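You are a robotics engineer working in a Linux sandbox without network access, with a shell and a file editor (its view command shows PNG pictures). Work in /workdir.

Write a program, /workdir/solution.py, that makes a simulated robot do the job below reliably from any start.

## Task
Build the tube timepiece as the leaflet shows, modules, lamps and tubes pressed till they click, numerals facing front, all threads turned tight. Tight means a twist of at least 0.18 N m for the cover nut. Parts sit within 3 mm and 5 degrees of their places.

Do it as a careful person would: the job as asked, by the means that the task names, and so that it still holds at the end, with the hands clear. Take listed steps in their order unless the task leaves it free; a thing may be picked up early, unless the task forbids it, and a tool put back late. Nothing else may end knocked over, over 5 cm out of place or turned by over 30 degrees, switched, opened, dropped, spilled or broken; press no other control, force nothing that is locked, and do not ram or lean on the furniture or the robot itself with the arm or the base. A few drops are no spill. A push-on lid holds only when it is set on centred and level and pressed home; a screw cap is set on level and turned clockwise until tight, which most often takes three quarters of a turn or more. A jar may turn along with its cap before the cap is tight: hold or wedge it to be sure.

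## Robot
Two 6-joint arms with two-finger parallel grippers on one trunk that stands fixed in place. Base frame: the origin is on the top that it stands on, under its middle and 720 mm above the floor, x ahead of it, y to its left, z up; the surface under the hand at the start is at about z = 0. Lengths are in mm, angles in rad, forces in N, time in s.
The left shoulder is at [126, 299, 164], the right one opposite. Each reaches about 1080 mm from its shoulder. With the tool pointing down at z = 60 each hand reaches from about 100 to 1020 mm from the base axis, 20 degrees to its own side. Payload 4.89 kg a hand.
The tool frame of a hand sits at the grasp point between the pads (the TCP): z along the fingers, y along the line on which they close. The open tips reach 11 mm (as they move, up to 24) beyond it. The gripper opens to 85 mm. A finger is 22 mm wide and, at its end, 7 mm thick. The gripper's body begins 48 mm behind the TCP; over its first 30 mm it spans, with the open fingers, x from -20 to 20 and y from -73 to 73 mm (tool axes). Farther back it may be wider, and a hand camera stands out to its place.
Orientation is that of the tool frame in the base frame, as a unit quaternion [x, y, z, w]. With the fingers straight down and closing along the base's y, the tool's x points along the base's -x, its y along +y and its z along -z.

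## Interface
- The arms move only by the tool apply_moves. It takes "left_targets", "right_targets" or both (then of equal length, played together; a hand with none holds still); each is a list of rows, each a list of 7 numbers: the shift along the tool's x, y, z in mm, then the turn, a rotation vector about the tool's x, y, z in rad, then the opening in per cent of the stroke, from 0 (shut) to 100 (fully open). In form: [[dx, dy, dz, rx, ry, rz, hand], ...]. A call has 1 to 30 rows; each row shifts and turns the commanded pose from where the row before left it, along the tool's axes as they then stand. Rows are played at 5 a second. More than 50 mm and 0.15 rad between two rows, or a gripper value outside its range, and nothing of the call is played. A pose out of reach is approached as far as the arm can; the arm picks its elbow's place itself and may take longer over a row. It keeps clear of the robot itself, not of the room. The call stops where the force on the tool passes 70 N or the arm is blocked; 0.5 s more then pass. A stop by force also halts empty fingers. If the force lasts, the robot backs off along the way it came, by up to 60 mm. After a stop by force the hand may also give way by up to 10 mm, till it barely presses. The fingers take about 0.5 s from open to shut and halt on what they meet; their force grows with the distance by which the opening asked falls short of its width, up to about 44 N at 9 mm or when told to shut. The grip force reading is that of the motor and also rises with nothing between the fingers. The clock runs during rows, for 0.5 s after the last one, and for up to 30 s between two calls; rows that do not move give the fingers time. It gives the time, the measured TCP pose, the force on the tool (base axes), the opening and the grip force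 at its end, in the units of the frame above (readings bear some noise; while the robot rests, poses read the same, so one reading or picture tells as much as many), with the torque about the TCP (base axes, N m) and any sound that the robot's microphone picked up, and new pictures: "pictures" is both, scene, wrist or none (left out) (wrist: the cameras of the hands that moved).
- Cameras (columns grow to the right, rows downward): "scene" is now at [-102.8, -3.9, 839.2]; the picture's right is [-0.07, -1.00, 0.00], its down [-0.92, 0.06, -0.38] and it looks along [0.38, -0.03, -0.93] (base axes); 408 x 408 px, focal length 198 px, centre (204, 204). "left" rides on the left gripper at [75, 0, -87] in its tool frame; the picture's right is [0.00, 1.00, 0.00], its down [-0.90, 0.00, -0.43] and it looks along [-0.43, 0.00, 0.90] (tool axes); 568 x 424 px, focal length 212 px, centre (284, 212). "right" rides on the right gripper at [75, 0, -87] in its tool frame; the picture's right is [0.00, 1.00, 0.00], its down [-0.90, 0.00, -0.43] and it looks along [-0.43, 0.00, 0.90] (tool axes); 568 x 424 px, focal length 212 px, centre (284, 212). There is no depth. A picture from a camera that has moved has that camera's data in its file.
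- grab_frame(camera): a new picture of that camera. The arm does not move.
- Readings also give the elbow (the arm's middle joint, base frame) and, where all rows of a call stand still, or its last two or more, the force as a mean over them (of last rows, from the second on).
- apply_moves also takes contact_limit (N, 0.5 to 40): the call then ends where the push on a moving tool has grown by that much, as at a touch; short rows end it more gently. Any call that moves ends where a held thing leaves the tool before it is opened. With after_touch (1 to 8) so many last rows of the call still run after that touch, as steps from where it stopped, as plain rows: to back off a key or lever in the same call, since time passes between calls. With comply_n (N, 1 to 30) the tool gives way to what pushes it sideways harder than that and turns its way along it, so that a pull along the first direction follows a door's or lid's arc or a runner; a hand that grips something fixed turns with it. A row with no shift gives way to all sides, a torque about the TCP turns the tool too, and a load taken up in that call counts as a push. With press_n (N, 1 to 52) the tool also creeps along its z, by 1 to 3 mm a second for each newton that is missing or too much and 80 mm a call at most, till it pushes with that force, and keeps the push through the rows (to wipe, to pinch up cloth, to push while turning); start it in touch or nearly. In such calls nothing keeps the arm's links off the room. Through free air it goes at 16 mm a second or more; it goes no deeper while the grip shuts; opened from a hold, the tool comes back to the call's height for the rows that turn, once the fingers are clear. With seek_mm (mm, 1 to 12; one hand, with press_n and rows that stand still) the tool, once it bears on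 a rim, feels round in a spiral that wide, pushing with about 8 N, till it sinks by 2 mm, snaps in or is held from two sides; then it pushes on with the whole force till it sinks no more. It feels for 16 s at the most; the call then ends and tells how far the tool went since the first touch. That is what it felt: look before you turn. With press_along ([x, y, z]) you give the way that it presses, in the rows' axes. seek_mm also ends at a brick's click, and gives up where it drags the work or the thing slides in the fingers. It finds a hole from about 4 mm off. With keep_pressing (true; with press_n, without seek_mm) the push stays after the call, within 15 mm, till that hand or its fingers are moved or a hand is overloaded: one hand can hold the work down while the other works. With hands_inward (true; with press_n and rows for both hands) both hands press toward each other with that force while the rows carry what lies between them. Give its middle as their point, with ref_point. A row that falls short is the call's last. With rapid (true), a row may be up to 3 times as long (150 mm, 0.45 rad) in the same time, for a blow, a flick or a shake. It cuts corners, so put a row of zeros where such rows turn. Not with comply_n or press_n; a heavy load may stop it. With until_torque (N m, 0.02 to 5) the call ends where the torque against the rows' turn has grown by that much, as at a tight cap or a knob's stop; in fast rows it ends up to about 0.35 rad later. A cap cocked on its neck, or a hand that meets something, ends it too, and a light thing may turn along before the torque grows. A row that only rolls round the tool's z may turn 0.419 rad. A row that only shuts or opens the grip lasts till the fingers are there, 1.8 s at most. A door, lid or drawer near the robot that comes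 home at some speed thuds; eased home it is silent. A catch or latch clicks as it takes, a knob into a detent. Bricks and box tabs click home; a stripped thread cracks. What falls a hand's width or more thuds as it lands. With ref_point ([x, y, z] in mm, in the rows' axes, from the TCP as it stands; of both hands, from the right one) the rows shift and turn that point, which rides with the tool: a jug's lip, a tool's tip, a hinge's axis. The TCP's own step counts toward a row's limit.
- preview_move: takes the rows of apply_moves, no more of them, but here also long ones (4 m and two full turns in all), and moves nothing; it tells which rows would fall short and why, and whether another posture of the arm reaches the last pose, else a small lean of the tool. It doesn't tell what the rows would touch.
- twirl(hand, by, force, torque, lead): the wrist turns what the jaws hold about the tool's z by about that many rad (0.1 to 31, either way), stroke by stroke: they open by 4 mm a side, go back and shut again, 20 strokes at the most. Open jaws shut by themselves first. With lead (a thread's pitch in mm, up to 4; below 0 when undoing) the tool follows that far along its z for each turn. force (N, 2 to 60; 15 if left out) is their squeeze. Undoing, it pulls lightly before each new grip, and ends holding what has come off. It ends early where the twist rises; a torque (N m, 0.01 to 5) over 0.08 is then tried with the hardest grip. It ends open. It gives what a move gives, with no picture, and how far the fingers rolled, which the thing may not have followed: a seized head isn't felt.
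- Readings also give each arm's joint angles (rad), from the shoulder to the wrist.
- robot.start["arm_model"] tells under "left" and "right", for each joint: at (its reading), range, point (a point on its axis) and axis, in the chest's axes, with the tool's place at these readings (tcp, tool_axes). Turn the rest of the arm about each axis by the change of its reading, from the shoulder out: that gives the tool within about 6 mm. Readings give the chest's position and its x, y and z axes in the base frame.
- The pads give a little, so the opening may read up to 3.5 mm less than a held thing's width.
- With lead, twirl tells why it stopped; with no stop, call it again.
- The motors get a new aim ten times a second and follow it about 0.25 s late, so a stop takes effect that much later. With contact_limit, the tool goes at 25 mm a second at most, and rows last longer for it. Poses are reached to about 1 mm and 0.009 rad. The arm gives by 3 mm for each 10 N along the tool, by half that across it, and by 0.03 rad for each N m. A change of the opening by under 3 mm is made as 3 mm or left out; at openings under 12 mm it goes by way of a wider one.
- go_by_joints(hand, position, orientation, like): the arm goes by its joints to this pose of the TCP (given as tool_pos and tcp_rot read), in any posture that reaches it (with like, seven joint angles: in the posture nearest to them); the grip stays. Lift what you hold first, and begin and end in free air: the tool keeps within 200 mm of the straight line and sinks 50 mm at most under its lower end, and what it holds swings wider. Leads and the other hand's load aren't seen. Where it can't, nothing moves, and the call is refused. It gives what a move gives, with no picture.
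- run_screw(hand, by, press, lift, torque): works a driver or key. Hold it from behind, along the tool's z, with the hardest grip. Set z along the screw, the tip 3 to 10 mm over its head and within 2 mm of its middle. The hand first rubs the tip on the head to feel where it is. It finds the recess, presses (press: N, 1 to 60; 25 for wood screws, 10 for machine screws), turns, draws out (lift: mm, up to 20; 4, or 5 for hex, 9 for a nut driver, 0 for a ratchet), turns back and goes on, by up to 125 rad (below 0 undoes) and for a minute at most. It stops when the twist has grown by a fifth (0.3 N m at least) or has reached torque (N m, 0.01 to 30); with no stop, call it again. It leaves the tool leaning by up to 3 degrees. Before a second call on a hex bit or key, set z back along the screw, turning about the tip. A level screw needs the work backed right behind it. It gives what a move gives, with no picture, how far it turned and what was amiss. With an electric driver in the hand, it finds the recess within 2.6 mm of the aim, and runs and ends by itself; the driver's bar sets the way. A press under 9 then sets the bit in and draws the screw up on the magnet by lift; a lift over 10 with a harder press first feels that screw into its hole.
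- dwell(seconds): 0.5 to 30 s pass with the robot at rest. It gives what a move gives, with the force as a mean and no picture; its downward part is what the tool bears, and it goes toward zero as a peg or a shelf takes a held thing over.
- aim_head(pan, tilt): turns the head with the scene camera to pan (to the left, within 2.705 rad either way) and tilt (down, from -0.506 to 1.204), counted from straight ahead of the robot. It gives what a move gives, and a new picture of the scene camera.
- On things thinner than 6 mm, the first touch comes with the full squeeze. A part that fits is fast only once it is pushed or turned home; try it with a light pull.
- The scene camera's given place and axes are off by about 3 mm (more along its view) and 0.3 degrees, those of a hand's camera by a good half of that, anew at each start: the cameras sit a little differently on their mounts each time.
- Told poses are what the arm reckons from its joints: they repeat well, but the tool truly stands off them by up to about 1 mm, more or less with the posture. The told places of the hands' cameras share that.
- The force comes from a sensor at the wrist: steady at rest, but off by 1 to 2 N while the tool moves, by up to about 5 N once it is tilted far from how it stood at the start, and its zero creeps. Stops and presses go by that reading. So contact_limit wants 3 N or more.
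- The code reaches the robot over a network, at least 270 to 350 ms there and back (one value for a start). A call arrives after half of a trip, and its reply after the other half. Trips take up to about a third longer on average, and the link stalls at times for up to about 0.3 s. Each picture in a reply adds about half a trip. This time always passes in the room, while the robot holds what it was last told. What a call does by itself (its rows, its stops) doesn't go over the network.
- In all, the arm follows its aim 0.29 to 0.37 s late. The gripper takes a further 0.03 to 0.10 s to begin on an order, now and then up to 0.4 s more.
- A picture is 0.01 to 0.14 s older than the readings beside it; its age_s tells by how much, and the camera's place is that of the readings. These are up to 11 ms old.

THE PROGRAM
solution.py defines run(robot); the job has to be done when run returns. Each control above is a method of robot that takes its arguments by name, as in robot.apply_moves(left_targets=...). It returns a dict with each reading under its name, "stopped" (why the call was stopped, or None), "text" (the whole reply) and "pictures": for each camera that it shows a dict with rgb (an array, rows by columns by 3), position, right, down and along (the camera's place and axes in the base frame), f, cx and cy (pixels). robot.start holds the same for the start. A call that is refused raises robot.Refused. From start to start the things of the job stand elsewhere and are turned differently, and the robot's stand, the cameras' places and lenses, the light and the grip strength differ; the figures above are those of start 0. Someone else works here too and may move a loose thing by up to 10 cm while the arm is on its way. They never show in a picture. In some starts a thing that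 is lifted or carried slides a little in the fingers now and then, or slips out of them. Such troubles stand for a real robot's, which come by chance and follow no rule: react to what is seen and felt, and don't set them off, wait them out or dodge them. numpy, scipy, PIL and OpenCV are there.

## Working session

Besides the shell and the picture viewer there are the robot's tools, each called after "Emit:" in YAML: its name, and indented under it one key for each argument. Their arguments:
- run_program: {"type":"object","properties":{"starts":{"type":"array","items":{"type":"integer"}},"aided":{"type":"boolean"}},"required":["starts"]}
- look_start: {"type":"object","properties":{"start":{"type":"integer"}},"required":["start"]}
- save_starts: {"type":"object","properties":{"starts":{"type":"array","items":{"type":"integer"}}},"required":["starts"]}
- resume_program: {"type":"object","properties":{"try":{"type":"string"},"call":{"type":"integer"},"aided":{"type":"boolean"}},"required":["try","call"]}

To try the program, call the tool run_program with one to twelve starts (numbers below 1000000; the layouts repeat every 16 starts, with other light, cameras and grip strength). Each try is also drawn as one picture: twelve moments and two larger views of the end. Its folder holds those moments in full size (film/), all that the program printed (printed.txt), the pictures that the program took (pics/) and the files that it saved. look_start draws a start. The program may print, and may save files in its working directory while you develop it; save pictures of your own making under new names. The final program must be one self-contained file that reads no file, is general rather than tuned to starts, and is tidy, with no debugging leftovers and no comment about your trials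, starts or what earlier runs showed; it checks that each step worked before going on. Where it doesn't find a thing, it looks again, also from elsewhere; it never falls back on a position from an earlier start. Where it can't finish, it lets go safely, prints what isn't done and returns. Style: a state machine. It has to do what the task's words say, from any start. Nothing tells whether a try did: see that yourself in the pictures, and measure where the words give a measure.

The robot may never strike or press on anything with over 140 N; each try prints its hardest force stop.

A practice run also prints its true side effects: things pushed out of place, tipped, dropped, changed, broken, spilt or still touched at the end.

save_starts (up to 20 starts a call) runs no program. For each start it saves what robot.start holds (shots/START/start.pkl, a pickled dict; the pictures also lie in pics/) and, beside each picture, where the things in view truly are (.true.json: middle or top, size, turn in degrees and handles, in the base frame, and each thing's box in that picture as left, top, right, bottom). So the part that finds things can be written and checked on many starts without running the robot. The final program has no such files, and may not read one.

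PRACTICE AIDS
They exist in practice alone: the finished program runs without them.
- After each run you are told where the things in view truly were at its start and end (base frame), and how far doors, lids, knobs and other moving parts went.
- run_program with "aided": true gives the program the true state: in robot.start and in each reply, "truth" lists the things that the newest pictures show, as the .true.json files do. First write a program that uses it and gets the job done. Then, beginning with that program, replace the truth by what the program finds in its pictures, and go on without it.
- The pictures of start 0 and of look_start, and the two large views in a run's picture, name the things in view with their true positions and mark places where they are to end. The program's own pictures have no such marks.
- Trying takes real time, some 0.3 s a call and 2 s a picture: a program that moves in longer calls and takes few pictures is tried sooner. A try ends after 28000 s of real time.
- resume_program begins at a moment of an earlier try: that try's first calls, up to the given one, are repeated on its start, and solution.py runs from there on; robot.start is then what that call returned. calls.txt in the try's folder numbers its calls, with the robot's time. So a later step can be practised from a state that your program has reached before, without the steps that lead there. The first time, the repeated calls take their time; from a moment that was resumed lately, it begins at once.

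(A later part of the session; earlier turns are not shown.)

Emit:
resume_program:
  try: "030_start0"
  call: 519

```text
start 0: the program ran to its end; ended at 1051 s after 63 calls; force stops 0; side effects: none; picture: runs/031_start0/film.png
truly, at the start (base frame, mm): clock plinth middle [188.0, 87.0, 26.0], turned -124.0 degrees; cover spacer middle [312.0, -278.0, 6.0], turned 169.0 degrees; clock cover middle [374.0, 40.0, 14.0], turned -92.0 degrees; controller module middle [405.0, -255.0, 16.0], turned -92.0 degrees; timekeeper module middle [408.0, -178.0, 16.0], turned -92.0 degrees; cover nut middle [310.0, -215.0, 8.0], turned 75.0 degrees; digit tube middle [307.0, 423.0, 39.0], turned -91.0 degrees; digit tube middle [359.0, 422.0, 39.0], turned -56.0 degrees; digit tube middle [306.0, 373.0, 39.0], turned -111.0 degrees; digit tube middle [358.0, 372.0, 39.0], turned -81.0 degrees; digit tube middle [305.0, 323.0, 39.0], turned -131.0 degrees; digit tube middle [357.0, 322.0, 39.0], turned -76.0 degrees; dot lamp middle [304.0, 273.0, 29.0], turned -91.0 degrees; dot lamp middle [356.0, 272.0, 29.0], turned -91.0 degrees; leaflet middle [539.0, -50.0, 133.0], turned -90.0 degrees; cover rest middle [374.0, 40.0, 6.0], turned -92.0 degrees
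truly, at the end (base frame, mm): clock plinth middle [186.0, 89.0, 26.0], turned -124.0 degrees; clock cover middle [171.0, 99.0, 42.0], turned -124.0 degrees; supply module middle [257.0, -478.0, 10.0], turned 91.0 degrees; controller module middle [405.0, -255.0, 16.0], turned -92.0 degrees; timekeeper module middle [408.0, -178.0, 16.0], turned -92.0 degrees; cover nut middle [103.0, 0.0, 51.0], turned -28.0 degrees; cover nut middle [232.0, 163.0, 52.0], turned -152.0 degrees; digit tube middle [121.0, 26.0, 62.0], turned -130.0 degrees; digit tube middle [136.0, 48.0, 62.0], turned -123.0 degrees; digit tube middle [205.0, 151.0, 62.0], turned -133.0 degrees; digit tube middle [163.0, 89.0, 62.0], turned -123.0 degrees; digit tube middle [178.0, 110.0, 62.0], turned -125.0 degrees; dot lamp middle [192.0, 130.0, 52.0], turned -125.0 degrees; dot lamp middle [150.0, 68.0, 52.0], turned -125.0 degrees; cover rest middle [374.0, 40.0, 6.0], turned -92.0 degrees; tube holder middle [331.0, 348.0, 7.0], turned -91.0 degrees
.31] -123.88110525517872 0.540436456996149
grip t 939.0 [164.1  90.1  91.3] yaw -124.1 f [-0.2  0.   0.8] Tz 0.0 gap 18.0 | 
  2 -2.1 -0.01 [-0.4  0.  -0.3]
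  4 -4.0 -0.02 [ 0.2  0.3 -0.3]
  6 -6.2 -0.02 [-0.3  0.1  0.4]
  8 -8.0 -0.02 [-0.3 -0.2  0.1]
  10 -10.1 0.02 [ 0.  -0.2  0. ]
  12 -12.0 0.07 [-0.4  0.2  0.1]
  14 -13.8 0.17 [-0.1 -0.2  0.2]
  -2 1.9 -0.01 [-0.9  0.2  0.2]
  -4 3.9 -0.03 [-0.9  0.3  0.4]
  -6 6.0 -0.02 [-0.3  0.7  0.3]
  -8 8.1 -0.01 [-0.5  0.8 -0.1]
  -10 9.8 -0.03 [-0.7  0.8  0.2]
  -12 11.8 -0.03 [-0.2  0.8  0.4]
  -14 13.3 -0.34 [-0.3  1.2  0.2]
until 1 -10.8 -0.01 stopped in row 13 (left hand): the torque grew by the amount asked; the commanded pose is now the measured one
until -1 13.2 -0.01 stopped in row 27 (left hand): the torque grew by the amount asked; the commanded pose is now the measured one
until 1 -10.5 -0.02 stopped in row 27 (left hand): the torque grew by the amount asked; the commanded pose is now the measured one
until -1 13.4 -0.04 stopped in row 26 (left hand): the torque grew by the amount asked; the commanded pose is now the measured one
mid t 988.1 [164.1  90.3  91.3] yaw -122.4 f [-0.2  0.1  0.5] Tz -0.02 gap 18.0 | 
press t 990.1 [164.1  90.   90.3] yaw -122.5 f [-4.5  5.5 23.9] Tz -0.1 gap 18.0 | heard: snap
plinth [186.52  89.12  -0.17] -124.1757972623348 0.6002587322121604
grip t 1002.6 [136.1  49.2  91.4] yaw -124.1 f [ 0.1 -0.1  1. ] Tz -0.02 gap 17.6 | 
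  2 -2.0 -0.01 [ 0.2  0.3 -0.2]
  4 -4.0 -0.01 [-0.9  0.4  0.1]
  6 -5.8 -0.02 [-0.3  0.4 -0.1]
  8 -7.8 -0.01 [-0.3  0.1  0.2]
  10 -9.9 -0.01 [-0.3  0.4  0.8]
  12 -12.1 -0.01 [-0.3  0.3  0.4]
  14 -14.1 -0.01 [0.  0.3 0. ]
  16 -15.8 -0.01 [ 0.4  0.  -0.2]
  18 -17.9 -0.02 [-0.2  0.3  0.5]
  -2 2.0 -0.02 [-0.2  0.4  0.3]
  -4 3.7 -0.14 [0.5 0.8 1.2]
until 1 -18.8 -0.02 stopped in row 22 (left hand): the torque grew by the amount asked; the commanded pose is now the measured one
until -1 3.1 -0.01 stopped in row 24 (left hand): the torque grew by the amount asked; the commanded pose is now the measured one
until 1 -19.2 -0.01 stopped in row 25 (left hand): the torque grew by the amount asked; the commanded pose is now the measured one
until -1 3.0 -0.01 stopped in row 25 (left hand): the torque grew by the amount asked; the commanded pose is now the measured one
mid t 1047.6 [135.9  49.4  91.3] yaw -132.0 f [-0.1  0.2 -0.4] Tz -0.02 gap 17.6 | 
front-40 goal not free [181. 141. 107.] [-99. -99.]
front60 goal not free [125.  59. 107.] [ 49. -13.]
```

```bash
cd /workdir && ls && wc -l src/* dev/* && cat mk.sh && cat src/a_head.py src/b_arm.py
```

```text
dev
mk.sh
pics
runs
shots
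solution.py
src
start0
view
    75 src/a_head.py
    83 src/b_arm.py
   175 src/c_space.py
   129 src/d_body.py
   182 src/e_see.py
    65 src/f_kit.py
    60 dev/base.py
    15 dev/e1.py
    17 dev/e10.py
    38 dev/e11.py
    26 dev/e12.py
    41 dev/e13.py
    27 dev/e14.py
    46 dev/e15.py
    25 dev/e16.py
    26 dev/e17.py
    13 dev/e18.py
    18 dev/e19.py
    28 dev/e2.py
    52 dev/e20.py
    45 dev/e21.py
    40 dev/e22.py
    30 dev/e23.py
    23 dev/e3.py
    21 dev/e4.py
    37 dev/e5.py
    35 dev/e6.py
    37 dev/e7.py
    11 dev/e8.py
    19 dev/e9.py
    31 dev/g1.py
     7 dev/g2.py
    41 dev/g3.py
    33 dev/g4.py
    15 dev/g5.py
    21 dev/geo.py
    68 dev/gfit.py
    33 dev/kin0.py
    33 dev/layouts.py
    21 dev/lib.py
     3 dev/oldprims.py
    31 dev/prevfit.py
    25 dev/show.py
    18 dev/t1.py
    25 dev/t2.py
    23 dev/x_body.py
    38 dev/x_rig.py
  1905 total
#!/bin/sh
# usage: mk.sh experiment.py  -> solution.py from the library parts and an experiment
cd /workdir && cat src/[a-f]_*.py dev/x_rig.py "$@" > solution.py
"""Builds the tube timepiece: modules, spacers, cover, nuts, lamps and tubes, in the leaflet's order.

Lengths are in mm. A pose is a 4 x 4 matrix in the base frame. One arm works at a time while the
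other stands upright. Every part is measured with the hand camera before it is taken, measured again
in the hand against the plinth, set in by touch, and checked before the next one is begun.
"""
import itertools
import re
from dataclasses import dataclass, field, replace

import cv2
import numpy as np
from scipy import ndimage
from scipy.spatial.transform import Rotation

HANDS = ('right', 'left')
X, Y, Z = np.eye(3)


# ---------------------------------------------------------------- poses

def pose(position=(0, 0, 0), rotation=np.eye(3)):
    result = np.eye(4)
    result[:3, :3], result[:3, 3] = rotation, position
    return result


def turn(axis, degrees):
    return pose(rotation=Rotation.from_rotvec(np.multiply(axis, np.radians(degrees))).as_matrix())


def upright(x, y, z=0.0, yaw=0.0):
    return pose((x, y, z)) @ turn(Z, yaw)


def shifted(frame, offset):
    return pose(offset) @ frame


def inverse(frame):
    return pose(-frame[:3, :3].T @ frame[:3, 3], frame[:3, :3].T)


def carry(frame, points):
    return np.asarray(points, float) @ frame[:3, :3].T + frame[:3, 3]


def yaw_of(frame):
    return np.degrees(np.arctan2(frame[1, 0] - frame[0, 1], frame[0, 0] + frame[1, 1]))


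def lean_of(frame):
    return np.degrees(np.arccos(np.clip(frame[2, 2], -1, 1)))


def wrap(degrees, period=360):
    return (degrees + period / 2) % period - period / 2


def angle_between(a, b):
    return np.degrees(np.arccos(np.clip((np.trace(a[:3, :3].T @ b[:3, :3]) - 1) / 2, -1, 1)))


def distance(a, b):
    return np.linalg.norm(a[:3, 3] - b[:3, 3])


def straight(start, goal, step, degrees=8.0):
    count = max(1, int(np.ceil(distance(start, goal) / step)), int(np.ceil(angle_between(start, goal) / degrees)))
    spin = Rotation.from_matrix(goal[:3, :3] @ start[:3, :3].T).as_rotvec()
    return [pose(start[:3, 3] + s * (goal[:3, 3] - start[:3, 3]),
                 Rotation.from_rotvec(s * spin).as_matrix() @ start[:3, :3]) for s in np.arange(1, count + 1) / count]


DOWN = turn(Y, 180)


# ---------------------------------------------------------------- the arms' geometry

SHOULDER = np.array([60.0, -420.0, 164.0])
MIRROR = {'right': np.diag([1.0, 1, 1, 1]), 'left': np.diag([1.0, -1, 1, 1])}
JOINT_LOW = np.array([-2.9, -1.55, 0.25, -1.05, 0.3, -3.0])
JOINT_HIGH = np.array([2.9, 1.85, 2.76, 4.6, 2.84, 3.0])
PARKED = np.array([1.57, 0.0, 0.6, 3.5, 1.57, 0.0])
LINKS = {'foot': (75, 2), 'column': (60, 3), 'shoulder': (60, 3), 'upper': (50, 10), 'elbow': (55, 3),
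         'fore': (38, 11), 'wrist1': (40, 4), 'wrist2': (40, 4), 'gripper': (40, 6), 'knuckles': (23, 5),
         'pads': (11, 3), 'camera': (20, 2)}
LINK_OF = np.repeat(np.arange(len(LINKS)), [count for _, count in LINKS.values()])
RADII = np.array([radius for radius, _ in LINKS.values()], float)[LINK_OF]
ALONG = np.concatenate([np.linspace(0, 1, count) for _, count in LINKS.values()])[:, None]
MAY_MEET = np.array([5, 5, 5, 6, 8, 8, 99, 99, 99, 99, 99, 99])[LINK_OF][:, None] <= LINK_OF
MAST = np.vstack([[[0, 0, 0, 45], [0, 0, 40, 45], [-110, 0, 840, 70]],
                  np.linspace([-50, 0, 90, 20], [-130, 0, 800, 20], 24)])


def forward(hand, q):
    """The tool's pose, and spheres that fill the arm, at the six joint angles q."""
    ahead = np.array([np.cos(q[0]), np.sin(q[0]), 0])
    side = np.array([-ahead[1], ahead[0], 0])
    pitch = q[1] + q[2] - q[3] + np.pi / 2
    upper, fore, wrist, level = (np.sin(a) * ahead + np.cos(a) * Z
                                 for a in (q[1], q[1] + q[2], pitch, pitch + np.pi / 2))
    shoulder = SHOULDER + 138 * side
    elbow = shoulder + 425 * upper - 131 * side
    first = elbow + 392 * fore
    second = first + 127 * side
    third = second + 100 * wrist
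    z = level * np.sin(q[4]) + side * np.cos(q[4])
    x = (side * np.sin(q[4]) - level * np.cos(q[4])) * np.sin(q[5]) - wrist * np.cos(q[5])
    y = (side * np.sin(q[4]) - level * np.cos(q[4])) * np.cos(q[5]) + wrist * np.sin(q[5])
    tcp = third + 242 * z
    ends = np.array([
        (SHOULDER - 164 * Z, SHOULDER - 100 * Z), (SHOULDER - 100 * Z, SHOULDER + 20 * Z),
        (shoulder - 100 * side, shoulder + 20 * side), (shoulder, shoulder + 400 * upper),
        (elbow + 20 * side, elbow + 140 * side), (elbow, first), (first - 20 * side, second),
        (second - 20 * wrist, third), (third - 20 * z, tcp - 85 * z),
        (tcp - 50 * (z + y), tcp - 50 * (z - y)), (tcp + 10 * z - 18 * y, tcp + 10 * z + 18 * y),
        (tcp + 80 * x - 100 * z - 10 * y, tcp + 80 * x - 100 * z + 10 * y)])[LINK_OF]
    mirror = MIRROR[hand]
    spheres = (ends[:, 0] + ALONG * (ends[:, 1] - ends[:, 0])) @ mirror[:3, :3]
    return mirror @ pose(tcp, np.column_stack([x, y, z])) @ mirror, spheres


def joints_for(hand, tool):
    """The joint angles of the elbow-up posture for this tool pose, or None if it is out of range."""
    tool = MIRROR[hand] @ tool @ MIRROR[hand]
    x, z = tool[:3, 0], tool[:3, 2]
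    third = tool[:3, 3] - 242 * z - SHOULDER
    radius = np.hypot(third[0], third[1])
    if radius < 150:
        return None
    heading = wrap(np.arctan2(third[1], third[0]) - np.arcsin(134 / radius), 2 * np.pi)
    ahead = np.array([np.cos(heading), np.sin(heading), 0])
    side = np.array([-ahead[1], ahead[0], 0])
    swing = np.arccos(np.clip(z @ side, -1, 1))
    pitch = np.arctan2(z @ ahead, z[2]) - np.pi / 2
    wrist = np.sin(pitch) * ahead + np.cos(pitch) * Z
    level = np.cos(pitch) * ahead - np.sin(pitch) * Z
    first = third - 100 * wrist
    cosine = ((first @ ahead) ** 2 + first[2] ** 2 - 425 ** 2 - 392 ** 2) / (2 * 425 * 392)
    if abs(cosine) > 1:
        return None
    bend = np.arccos(cosine)
    lift = np.arctan2(first @ ahead, first[2]) - np.arctan2(392 * np.sin(bend), 425 + 392 * cosine)
    roll = np.arctan2(x @ (side * np.sin(swing) - level * np.cos(swing)), -x @ wrist)
    q = np.array([heading, lift, bend, (lift + bend + np.pi / 2 - pitch + 1.3) % (2 * np.pi) - 1.3, swing, roll])
    return q if np.all((q >= JOINT_LOW) & (q <= JOINT_HIGH)) else None


def gaps(a, b):
    return np.sqrt(np.maximum((a * a).sum(1)[:, None] + (b * b).sum(1) - 2 * a @ b.T, 0))


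def self_clearance(spheres, others):
    """How much room an arm has beyond what the robot keeps from itself."""
    return min((gaps(spheres, spheres) - RADII[:, None] - RADII)[MAY_MEET].min() - 30,
               (gaps(spheres, others) - RADII[:, None] - RADII).min() - 35,
               (gaps(spheres, MAST[:, :3]) - RADII[:, None] - MAST[:, 3]).min() - 20)
```

```bash
cd /workdir && cat src/c_space.py src/d_body.py
```

```text
def tip_reach(opening):
    """How far the fingertips stand beyond the tool's origin at this opening."""
    return np.sqrt(57.5 ** 2 - (opening / 2 - 5.5) ** 2) - 33


def lattice(*axes):
    return np.array(list(itertools.product(*axes)), float)


FINGER = np.vstack([lattice((-11, -4, 4, 11), (0, 7.5), (0, -7, -14)),
                    lattice((-11, -4, 4, 11), (0, 7, 14), (-20, -29, -38)),
                    lattice((-19, -10, 0, 10, 19), (0, 10, 20, 31), (-46, -58))])


def finger_points(opening):
    finger = FINGER + (0, opening / 2, tip_reach(opening))
    return np.vstack([finger, finger * (1, -1, 1)])


# ---------------------------------------------------------------- the bench and what stands on it

@dataclass
class Solid:
    """A box or, with a radius, a cylinder. Bores are round holes through it: place along x and radius."""
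    frame: np.ndarray
    half: tuple
    radius: float = 0.0
    colour: str = 'any'
    bores: tuple = ()

    def moved(self, frame):
        return replace(self, frame=frame @ self.frame)

    def points(self):
        spans = [np.linspace(-h, h, max(2, int(h / 6) + 2)) for h in self.half]
        points = lattice(*spans)
        if self.radius:
            points[:, :2] *= self.radius / np.maximum(np.hypot(*points[:, :2].T), self.radius)[:, None]
        return carry(self.frame, points)


def block(x, y, length, width, bottom, top, colour='any', bores=()):
    return Solid(pose((x, y, (bottom + top) / 2)), (length / 2, width / 2, (top - bottom) / 2), 0, colour, bores)


def cylinder(x, y, radius, bottom, top, colour='any'):
    return Solid(pose((x, y, (bottom + top) / 2)), (radius, radius, (top - bottom) / 2), radius, colour)


class Clutter:
    """Distances from points to a set of solids."""

    def __init__(self, solids, hollow=False):
        solids = list(solids) or [block(0, 0, 1, 1, -100, -99)]
        frames = np.array([inverse(solid.frame) for solid in solids])
        self.axes, self.offsets = frames[:, :3, :3].transpose(0, 2, 1), frames[:, None, :3, 3]
        self.radii = np.array([solid.radius for solid in solids])[:, None]
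        self.half = np.array([solid.half for solid in solids])[:, None]
        self.bores = [(index, *bore) for index, solid in enumerate(solids) for bore in solid.bores] if hollow else []

    def distances(self, points):
        local = points @ self.axes + self.offsets
        beyond = np.abs(local) - self.half
        x, y = beyond[..., 0] + self.radii, beyond[..., 1] + self.radii
        side = np.hypot(np.maximum(x, 0), np.maximum(y, 0)) + np.minimum(np.maximum(x, y), 0) - self.radii
        for index, place, radius in self.bores:
            side[index] = np.maximum(side[index], radius - np.hypot(local[index, :, 0] - place, local[index, :, 1]))
        z = beyond[..., 2]
        return (np.hypot(np.maximum(side, 0), np.maximum(z, 0)) + np.minimum(np.maximum(side, z), 0)).min(0)


@dataclass
class Bench:
    """The bench, told by the far and left edges of the kit's mat. Leaflets stand behind the mat."""
    far: float
    left: float

    def clearance(self, points, radii):
        x, y, z = (points + np.outer(radii, (1, 1, -1))).T
        lean = 5 + 0.5 * np.maximum(points[:, 2] - radii / 4, 0)
        beside_leaflet = np.abs(points[:, 1] - self.left + 520) > 170 - radii
        behind = np.maximum(self.far + np.where(beside_leaflet, np.minimum(lean, 40), lean) - x, z - 275)
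        over_neighbour = np.minimum(np.minimum(z - 230, self.far - 50 - x), self.left + 230 - y)
        return min(behind.min(), np.maximum(self.left + 135 - y, over_neighbour).min())

    def holds(self, point):
        return -20 < point[0] < self.far + 15 and self.left - 1030 < point[1] < self.left + 120


class Planner:
    """Tells whether a pose is free for one arm and finds ways between poses."""
    LOW_LINKS = LINK_OF >= list(LINKS).index('wrist1')
    BULK = LOW_LINKS & (LINK_OF != list(LINKS).index('pads'))

    def __init__(self, hand, other_joints, bench, solids):
        self.hand, self.bench, self.clutter = hand, bench, Clutter(solids)
        self.others = forward(HANDS[hand == 'right'], other_joints)[1]

    def room(self, tool, opening, load=None):
        """The arm's room from the robot itself, and the hand's room from everything else."""
        q = joints_for(self.hand, tool)
        if q is None:
            return -99.0, -99.0
        spheres = forward(self.hand, q)[1]
        own = self_clearance(spheres, self.others)
        if own < -20:
            return own, -99.0
        points = carry(tool, finger_points(opening) if load is None else np.vstack([finger_points(opening), load]))
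        radii = np.concatenate([RADII[self.BULK] + 8, np.zeros(len(points))])
        near = np.vstack([spheres[self.BULK], points])
        things = (np.minimum(self.clutter.distances(near), near[:, 2]) - radii).min()
        walls = min(self.bench.clearance(spheres, RADII), self.bench.clearance(points, np.zeros(len(points))))
        return own, min(things, walls)

    def sweep(self, start, goal):
        """Poses along the straight way through joint space; near the bench at evenly changing height."""
        first, last = joints_for(self.hand, start), joints_for(self.hand, goal)
        count = max(2, int(distance(start, goal) / 46), int(angle_between(start, goal) / 8))
        while True:
            path = [forward(self.hand, q)[0] for q in np.linspace(first, last, count)]
            if max(start[2, 3], goal[2, 3]) < 400:
                for tool, height in zip(path, np.linspace(start[2, 3], goal[2, 3], count)):
                    tool[2, 3] = height
            if all(distance(a, b) < 46 and angle_between(a, b) < 8 for a, b in zip(path, path[1:])):
                return path
            count += 1 + count // 8

    def route(self, start, goal, opening, load=None):
        """A free path of poses from start to goal, as low and as direct as may be, or None."""
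        ends = [(end, self.room(end, opening, load)) for end in (start, goal)]

        def free(tool):
            wanted = np.min([np.add(room, -1 + max(distance(tool, end) - 25, 0) / 3) for end, room in ends], axis=0)
            return np.all(np.array(self.room(tool, opening, load)) >= np.clip(wanted, (-15, -20), (12, 14)))

        def leg(a, b):
            if not (free(a) and free(b)):
                return None
            path = self.sweep(a, b)
            halves = [straight(p, q, 23)[0] for p, q in zip(path, path[1:])]
            if not all(free(tool) for tool in path[::4] + path + halves):
                return None
            jumps = np.diff([joints_for(self.hand, tool) for tool in path], axis=0)
            return [*path[1:], b] if np.abs(jumps).max() < 0.45 else None

        def raised(tool, height):
            return shifted(tool, max(height - tool[2, 3], 0) * Z)

        for height in (0, 110, 135, 160, 200):
            stops = [start, raised(start, height), raised(goal, height), goal]
            legs = [leg(a, b) for a, b in zip(stops, stops[1:]) if not np.allclose(a, b)]
            if all(legs):
                return sum(legs, [])
        return self.explore(start, goal, leg, [raised(end, 170) for end in (start, goal)])

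    def explore(self, start, goal, leg, stops):
        """Grows ways from both ends through ever more distant stops until two of them meet."""
        first, last = joints_for(self.hand, start), joints_for(self.hand, goal)
        if first is None or last is None:
            return None
        chance, sides = np.random.default_rng(0), ([[start]], [[goal]])
        for spread in np.linspace(0.2, 1.2, 250):
            q = first + chance.random() * (last - first) + spread * chance.normal(size=6) * (1, .6, .7, .5, .3, .5)
            stop = stops.pop() if stops else forward(self.hand, np.clip(q, JOINT_LOW + 0.1, JOINT_HIGH - 0.1))[0]
            ways = []
            for side in sides:
                near = sorted(side, key=lambda way: 10 * len(way) + distance(way[-1], stop))[:4]
                ways.append(next((way + path for way in near if (path := leg(way[-1], stop))), None))
                if ways[-1]:
                    side.append(ways[-1])
            if all(ways):
                return ways[0][1:] + ways[1][-2::-1]
        return None


# ---------------------------------------------------------------- moving the robot

class Trouble(Exception):
    """A step did not go as it should; the state machine decides how to go on."""


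def told_pose(reply, hand):
    return pose(reply[hand + '_tool_pos'], Rotation.from_quat(reply[hand + '_tcp_rot']).as_matrix())


def on_grid(tool):
    """The nearest pose that the arm can take: it moves in steps of 1 mm and half a degree."""
    result = pose(np.round(tool[:3, 3]), tool[:3, :3])
    if lean_of(tool @ DOWN) < 0.3:
        result[:3, :3] = (turn(Z, np.round(2 * yaw_of(tool @ DOWN)) / 2) @ DOWN)[:3, :3]
    return result


class Arm:
    """One arm. It keeps track of the pose that it was last told to take."""
    GIVE = 0.35

    def __init__(self, robot, hand):
        self.robot, self.hand, self.reply = robot, hand, robot.start
        self.aim = self.measured
        self.opening = min(self.gap, 85.0)
        self.heard = ''

    @property
    def measured(self):
        return told_pose(self.reply, self.hand)

    @property
    def joints(self):
        return np.delete(self.reply[self.hand + '_joint angles'], 2)

    @property
    def gap(self):
        return self.reply[self.hand + '_finger_gap']

    @property
    def force(self):
        return np.array(self.reply[self.hand + '_ft_force'])

    @property
    def twist(self):
        return self.reply[self.hand + '_torque'][2]

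    def rows(self, path):
        rows = []
        for start, goal in zip([self.aim, *path], path):
            step = inverse(start) @ goal
            spin = Rotation.from_matrix(step[:3, :3]).as_rotvec()
            rows.append([*step[:3, 3].tolist(), *spin.tolist(), float(min(self.opening / 0.85, 100))])
        return {self.hand + '_targets': rows}

    def play(self, path, **options):
        """Plays the poses as rows. Returns why the arm stopped short, or None."""
        for first in range(0, len(path), 30):
            batch = path[first:first + 30]
            self.reply = self.robot.apply_moves(**self.rows(batch), **options)
            self.heard += ' '.join(re.findall(r'heard: (.*)', self.reply['text']))
            stop = self.reply['stopped']
            if stop and 'measured one' in stop:
                self.aim = self.measured
            elif stop:
                self.aim = self.nearest([self.aim, *batch])
            else:
                self.aim = batch[-1]
            if stop:
                return stop
        return None

    def nearest(self, path):
        fine = [tool for a, b in zip(path, path[1:]) for tool in [a, *straight(a, b, 0.25, 0.25)]]
        measured = self.measured
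        return min(fine, key=lambda tool: distance(tool, measured) + angle_between(tool, measured))

    def follow(self, path):
        """Goes along a path through free air and makes sure that it got there."""
        stop = self.play(path)
        for _ in range(2):
            if not stop and (distance(self.aim, self.measured) > 3 or angle_between(self.aim, self.measured) > 2):
                stop = self.rest()
        if stop or distance(self.aim, self.measured) > 3 or angle_between(self.aim, self.measured) > 2:
            self.aim = self.measured
            raise Trouble(f'the {self.hand} arm stopped short: {stop or "it was held back"}')

    def line(self, goal, step=40.0):
        self.follow(straight(self.aim, goal, step))

    def rest(self, rows=1, **options):
        return self.play([self.aim] * rows, **options)

    def grip(self, opening):
        self.opening = opening
        self.rest()
        return self.gap

    def feel(self, goal, force=4.0, step=1.5):
        """Moves straight toward the goal until it touches. Returns whether it touched."""
        return bool(self.play(straight(self.aim, goal, step), contact_limit=force))

    def press(self, force, rows=5, **options):
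        """Pushes straight down and keeps the push."""
        along = (-self.aim[2, :3]).tolist()
        self.rest(rows, press_n=force, press_along=along, **options)
        drift = self.measured[:3, 3] - self.GIVE * max(self.force[2], 0) * Z - self.aim[:3, 3]
        self.aim = shifted(self.aim, drift if 'seek_mm' in options else drift * Z)

    def settle(self, tool):
        """Takes a nearby pose as an absolute aim, which ends any doubt about the pose last told."""
        q = joints_for(self.hand, tool)
        try:
            self.reply = self.robot.go_by_joints(
                hand=self.hand, position=tool[:3, 3].tolist(), like=np.insert(q, 2, 0).tolist(),
                orientation=Rotation.from_matrix(tool[:3, :3]).as_quat().tolist())
            self.aim = self.measured if self.reply['stopped'] else tool
        except self.robot.Refused:
            self.line(tool)

    def accepts(self, path):
        """Whether the robot itself finds every pose of this path in reach."""
        try:
            return 'every row is in reach' in self.robot.preview_move(**self.rows(path))['text']
        except self.robot.Refused:
            return False
```

```bash
cd /workdir && cat src/e_see.py src/f_kit.py
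```

```text
# ---------------------------------------------------------------- measuring with pictures

TINTS = {'any': (0, 0, 0), 'white': (0.3, 0.5, 0.2), 'grey': (0.3, 0.5, 0.2), 'black': (-0.3, -0.5, -0.2),
         'red': (0.7, -0.7, -0.5), 'blue': (-0.9, -0.2, 0.8), 'purple': (0.3, -1.1, 0.6), 'green': (-0.9, 0.9, -0.2),
         'cream': (1.0, 0.5, -1.2), 'brass': (0.7, 0.3, -1.1), 'orange': (0.9, -0.2, -0.8)}


def camera_pose(picture):
    left, _, right = np.linalg.svd(np.column_stack([picture['right'], picture['down'], picture['along']]))
    return pose(picture['position'], left @ right)


def outline(points, tangents, outward, colour):
    """Edge samples, one to a row: place, direction, the way out, and how the inside differs in colour."""
    return np.hstack(np.broadcast_arrays(points, tangents, outward, np.array(TINTS[colour], float)))


def moved_edges(edges, frame):
    return np.hstack([carry(frame, edges[:, :3]), edges[:, 3:6] @ frame[:3, :3].T,
                      edges[:, 6:9] @ frame[:3, :3].T, edges[:, 9:]])


def segment(start, end, outward, colour):
    start, end = np.array(start, float), np.array(end, float)
    length = np.linalg.norm(end - start)
    count = int(length / (1.2 + length / 120))
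    shares = (np.arange(count)[:, None] + 1) / (count + 1)
    return outline(start + shares * (end - start), (end - start) / length, outward, colour)


def circle(x, y, z, radius, colour, middle=0.0, span=180.0):
    count = int(np.radians(2 * span) * radius / 1.2)
    angles = np.radians(middle + span * (2 * np.arange(count) + 1 - count) / max(count, 1))
    out = np.column_stack([np.cos(angles), np.sin(angles), 0 * angles])
    return outline((x, y, z) + radius * out, np.cross(Z, out), out, colour)


def silhouette(solid, eye):
    """The edges along which a solid stands out against what is behind it."""
    eye, half, edges = carry(inverse(solid.frame), eye), np.array(solid.half), [np.zeros((0, 12))]
    if solid.radius:
        bearing = np.degrees(np.arctan2(eye[1], eye[0]))
        span = np.degrees(np.arccos(min(solid.radius / (np.hypot(*eye[:2]) + 1e-9), 1)))
        for z in (half[2], -half[2]):
            arc = (bearing + 180, 180 - span) if eye[2] * np.sign(z) > half[2] else (bearing, span)
            edges.append(circle(0, 0, z, solid.radius, solid.colour, *arc))
        for angle in np.radians([bearing + span, bearing - span] if span else []):
            out = np.array([np.cos(angle), np.sin(angle), 0])
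            edges.append(segment(solid.radius * out - half * Z, solid.radius * out + half * Z, out, solid.colour))
    else:
        for (a, b, along), (i, j) in itertools.product([(X, Y, Z), (Y, Z, X), (Z, X, Y)], lattice((1, -1), (1, -1))):
            if (eye @ a * i > half @ a) != (eye @ b * j > half @ b):
                middle, out = half * (i * a + j * b), i * a + j * b
                edges.append(segment(middle - half * along, middle + half * along, out, solid.colour))
    return moved_edges(np.vstack(edges), solid.frame)


def hand_solids(gap):
    """The gripper in the tool's frame, a little too large, for telling what it hides."""
    tip, solids = tip_reach(gap), [block(0, 0, 44, 130, -110, -46)]
    for side in (1, -1):
        for length, width, bottom, top in ((23, 8, tip - 14, tip + 0.5), (23, 15, tip - 39, tip - 10),
                                           (40, 34, -70, tip - 40)):
            solids.append(block(0, side * (gap + width - 0.6) / 2, length, width, bottom, top))
    return solids


class View:
    """A picture with the pose of its camera."""

    def __init__(self, picture, frame, blockers=()):
        self.image = cv2.GaussianBlur(picture['rgb'].astype(np.float32), (0, 0), 0.55)
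        self.focal, self.centre = picture['f'], np.array([picture['cx'], picture['cy']]) - 0.5
        self.frame, self.blockers = frame, list(blockers)

    @property
    def eye(self):
        return self.frame[:3, 3]

    def pixels(self, in_camera):
        return self.centre + self.focal * in_camera[..., :2] / np.maximum(in_camera[..., 2:], 1e-3)

    def project(self, points):
        return self.pixels(carry(inverse(self.frame), points))

    def ground(self, pixels, height):
        """Where the rays through these pixels meet a level plane."""
        flat = (np.asarray(pixels, float) - self.centre) / self.focal
        rays = np.concatenate([flat, np.ones_like(flat[..., :1])], axis=-1) @ self.frame[:3, :3].T
        return self.eye + rays * (height - self.eye[2]) / np.minimum(rays[..., 2:], -1e-3)

    def inside(self, pixels, margin=3):
        size = np.array(self.image.shape[1::-1]) - 1
        return np.all((pixels > margin) & (pixels < size - margin), axis=-1)

    def sample(self, pixels):
        where = np.moveaxis(pixels[..., ::-1], -1, 0)
        return np.stack([ndimage.map_coordinates(self.image[..., channel], where, order=1, mode='nearest')
                         for channel in range(3)], axis=-1)

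    def colours(self, points):
        return self.sample(self.project(points))

    def shows(self, points, solids=(), margin=0.6):
        """Which points are in the picture with nothing in the way."""
        seen = self.inside(self.project(points))
        clutter, rays = Clutter([*self.blockers, *solids], hollow=True), self.eye - points
        lengths = np.linalg.norm(rays, axis=1)
        travelled = np.full(len(points), 2.5)
        for _ in range(45):
            open_ = np.flatnonzero(seen & (travelled < lengths - 25))
            if not len(open_):
                break
            room = clutter.distances(points[open_] + rays[open_] * (travelled / lengths)[open_, None])
            seen[open_] = room > np.minimum(margin, 0.1 * travelled[open_] - 0.3)
            travelled[open_] += np.maximum(room, 1.2)
        return seen

    def across(self, edges, relative):
        """The edges' pixels and their outward normals in the picture."""
        points = carry(relative, edges[:, :3])
        pixels = self.pixels(points)
        along = self.pixels(points + 0.1 * edges[:, 3:6] @ relative[:3, :3].T) - pixels
        out = self.pixels(points + 0.1 * edges[:, 6:9] @ relative[:3, :3].T) - pixels
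        normals = along[:, ::-1] * (1, -1) / (np.linalg.norm(along, axis=1, keepdims=True) + 1e-9)
        return pixels, normals * np.where((normals * out).sum(1, keepdims=True) < 0, -1, 1)

    def contrast(self, pixels, normals, tints):
        """How strongly the picture steps across each row of edge samples, in the way that its tint asks."""
        inner, outer = self.sample(pixels - 0.6 * normals), self.sample(pixels + 0.6 * normals)
        step = (inner - outer) / ((inner + outer).mean((-1, -2), keepdims=True) / 2 + 25)
        return np.where(np.any(tints != 0, axis=-1), (step * tints).sum(-1), np.sqrt((step ** 2).mean(-1)))

    def match(self, edges, relative, reach):
        """Looks across each edge sample for the step in the picture: its pixel, normal and weight."""
        pixels, normals = self.across(edges, relative)
        offsets = np.arange(-reach - 0.25, reach + 0.3, 0.25)
        response = self.contrast(pixels[:, None] + offsets[:, None] * normals[:, None], normals[:, None],
                                 edges[:, None, 9:])
        middle, before, after = response[:, 1:-1], response[:, :-2], response[:, 2:]
        peaks = np.where((middle >= before) & (middle > after), middle, 0)
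        best = np.argmax(np.minimum(peaks, 0.25 + 0.1 * peaks) * np.exp(-0.5 * (offsets[1:-1] / reach) ** 2), axis=1)
        rows = np.arange(len(edges))
        low, top, high = before[rows, best], middle[rows, best], after[rows, best]
        shift = offsets[best + 1] + np.clip(0.125 * (low - high) / np.minimum(low - 2 * top + high, -1e-6), -0.2, 0.2)
        return pixels + shift[:, None] * normals, normals, np.clip((peaks[rows, best] - 0.025) / 0.08, 0, 1)


def nudge(params):
    """A small motion from three shifts in mm and three turns in degrees."""
    return pose(params[:3], Rotation.from_rotvec(np.radians(params[3:6])).as_matrix())


def register(sights, spreads, reaches=(3.0, 2.0, 1.25)):
    """Fits parameters so that edges fall on the steps in the pictures.

    A sight is a view, its edges and a function from the parameters to the edges' frame as the camera
    has it. Spreads say how far each parameter may be expected to stray from zero. Returns the
    parameters, the share of edges that were found in place and how far each parameter is in doubt.
    """
    spreads = np.array(spreads, float)
    params, free = np.zeros(len(spreads)), np.flatnonzero(spreads)
    prior = np.diag(spreads[free] ** -2.0)
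    for reach in reaches:
        matches = [view.match(edges, relative(params), reach) for view, edges, relative in sights]
        strengths = np.concatenate([strength for _, _, strength in matches])

        def misses(trial):
            return np.concatenate([((view.pixels(carry(relative(trial), edges[:, :3])) - found) * normals).sum(1)
                                   for (view, edges, relative), (found, normals, _) in zip(sights, matches)])

        for tolerance in (reach / 2, reach / 3, reach / 4):
            miss = misses(params)
            slopes = np.column_stack([(misses(params + 0.01 * np.eye(len(params))[i]) - miss) / 0.01 for i in free])
            weights = strengths / (1 + (miss / tolerance) ** 2) / 0.6 ** 2
            normal = slopes.T @ (slopes * weights[:, None]) + prior
            params[free] -= np.linalg.solve(normal, slopes.T @ (weights * miss) + prior @ params[free])
    doubt = np.zeros(len(spreads))
    doubt[free] = np.sqrt(np.diag(np.linalg.inv(normal)))
    return params, float(np.mean((np.abs(misses(params)) < 0.7) & (strengths > 0.25))), doubt


# ---------------------------------------------------------------- the kit

@dataclass(eq=False)
class Kind:
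    """The shape of a thing. Its origin is at the middle of its foot, its front is toward -y."""
    name: str
    solids: list
    holes: tuple = ()
    period: int = 360

    def edges(self, eye):
        return np.vstack([silhouette(solid, eye) for solid in self.solids if solid.colour != 'unseen']
                         + [hole for hole in self.holes if eye[2] > hole[0, 2]])

    def at(self, frame):
        return [solid.moved(frame) for solid in self.solids]


def module(name, colour, length, plug, *components):
    corner = segment((-length / 2, -4, 8.6), (8 - length / 2, -12, 8.6), X + Y, 'white')
    return Kind(name, [block(0, 0, plug, 6, 0, 7, 'black'), block(0, 0, length, 24, 7, 8.6, colour), *components],
                (corner,))


BOARD, ROW, BACK = 27.6, -19.0, 24.0
TUBE_PLACES, LAMP_PLACES, STUD_PLACES = (-88, -62, -13, 13, 62, 88), (-37.5, 37.5), (-120, 120)
MODULE_PLACES = ((-75, 'red', 54.5, 39.4), (0, 'blue', 48.6, 31.4), (70, 'purple', 40.5, 23.4))

PLINTH = Kind('plinth', [
    block(0, 0, 272, 90, 0, 26, 'unseen'), block(0, 0, 262, 80, 26, BOARD, 'green'),
    *[block(x, BACK, pad, 28.5, BOARD, BOARD + 0.1, colour) for x, colour, pad, _ in MODULE_PLACES],
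    *[block(x, BACK, socket, 11.4, BOARD, 35.6) for x, _, _, socket in MODULE_PLACES],
    *[cylinder(x, ROW, 11, BOARD, 36.6, 'white') for x in TUBE_PLACES],
    *[cylinder(x, ROW, 7, BOARD, 36.2, 'white') for x in LAMP_PLACES],
    *[cylinder(x, ROW, 3, BOARD, 51.6, 'unseen') for x in STUD_PLACES]],
    (*[circle(x, ROW, 36.6, 3.9, 'black', 90, 140) for x in TUBE_PLACES],
     *[circle(x, ROW, 36.2, 2.5, 'black') for x in LAMP_PLACES]))
SUPPLY = module('supply module', 'red', 50, 33, block(12, 0, 16, 16, 8.6, 17), cylinder(-8, 2, 5, 8.6, 18.6))
CONTROLLER = module('controller module', 'blue', 44, 25, block(8, 0, 18, 16, 8.6, 16.5), block(-10, 2, 8, 8, 8.6, 9.6))
TIMEKEEPER = module('timekeeper module', 'purple', 36, 17, cylinder(5, 0, 9.6, 8.6, 16.7))
SPACER = Kind('spacer', [cylinder(0, 0, 6.6, 0, 11.4, 'brass')], period=0)
COVER_BORES = (*[(x, 11) for x in TUBE_PLACES], *[(x, 6.8) for x in LAMP_PLACES], *[(x, 3.6) for x in STUD_PLACES])
COVER = Kind('cover', [block(0, 0, 262, 38, 0, 4, 'any', COVER_BORES)],
             tuple(circle(x, 0, z, radius, 'any') for x, radius in COVER_BORES for z in (0, 4)), period=180)
NUT = Kind('nut', [cylinder(0, 0, 7, 0, 4.5, 'brass'), cylinder(0, 0, 12.6, 4.5, 14.6, 'cream')],
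           (circle(0, 0, 14.6, 3.1, 'black'),), period=0)
LAMP = Kind('lamp', [cylinder(0, 0, 2, 0, 7, 'unseen'), cylinder(0, 0, 6, 7, 28.8, 'white'),
                     cylinder(0, 0, 2.9, 28.8, 42, 'orange')], period=0)
TUBE = Kind('tube', [cylinder(0, 0, 3.5, 0, 7, 'unseen'), cylinder(0, 0, 9.3, 7, 15, 'black'),
                     cylinder(0, 0, 6.5, 15, 47.6, 'unseen'), cylinder(0, 0, 7.25, 47.6, 48, 'grey')])


def visible_edges(view, kind, frame, others=()):
    edges = kind.edges(carry(inverse(frame), view.eye))
    return edges[view.shows(carry(frame, edges[:, :3]), [*kind.at(frame), *others])]


def fit(views, kind, frame, spreads, others=(), reaches=(3.0, 2.0, 1.25)):
    """Refines a thing's pose from its edges. Spreads are in the thing's own axes."""
    sights = [(view, visible_edges(view, kind, frame, others),
               lambda params, view=view: inverse(view.frame) @ frame @ nudge(params)) for view in views]
    params, share, doubt = register(sights, spreads, reaches)
    return frame @ nudge(params), share, doubt
```

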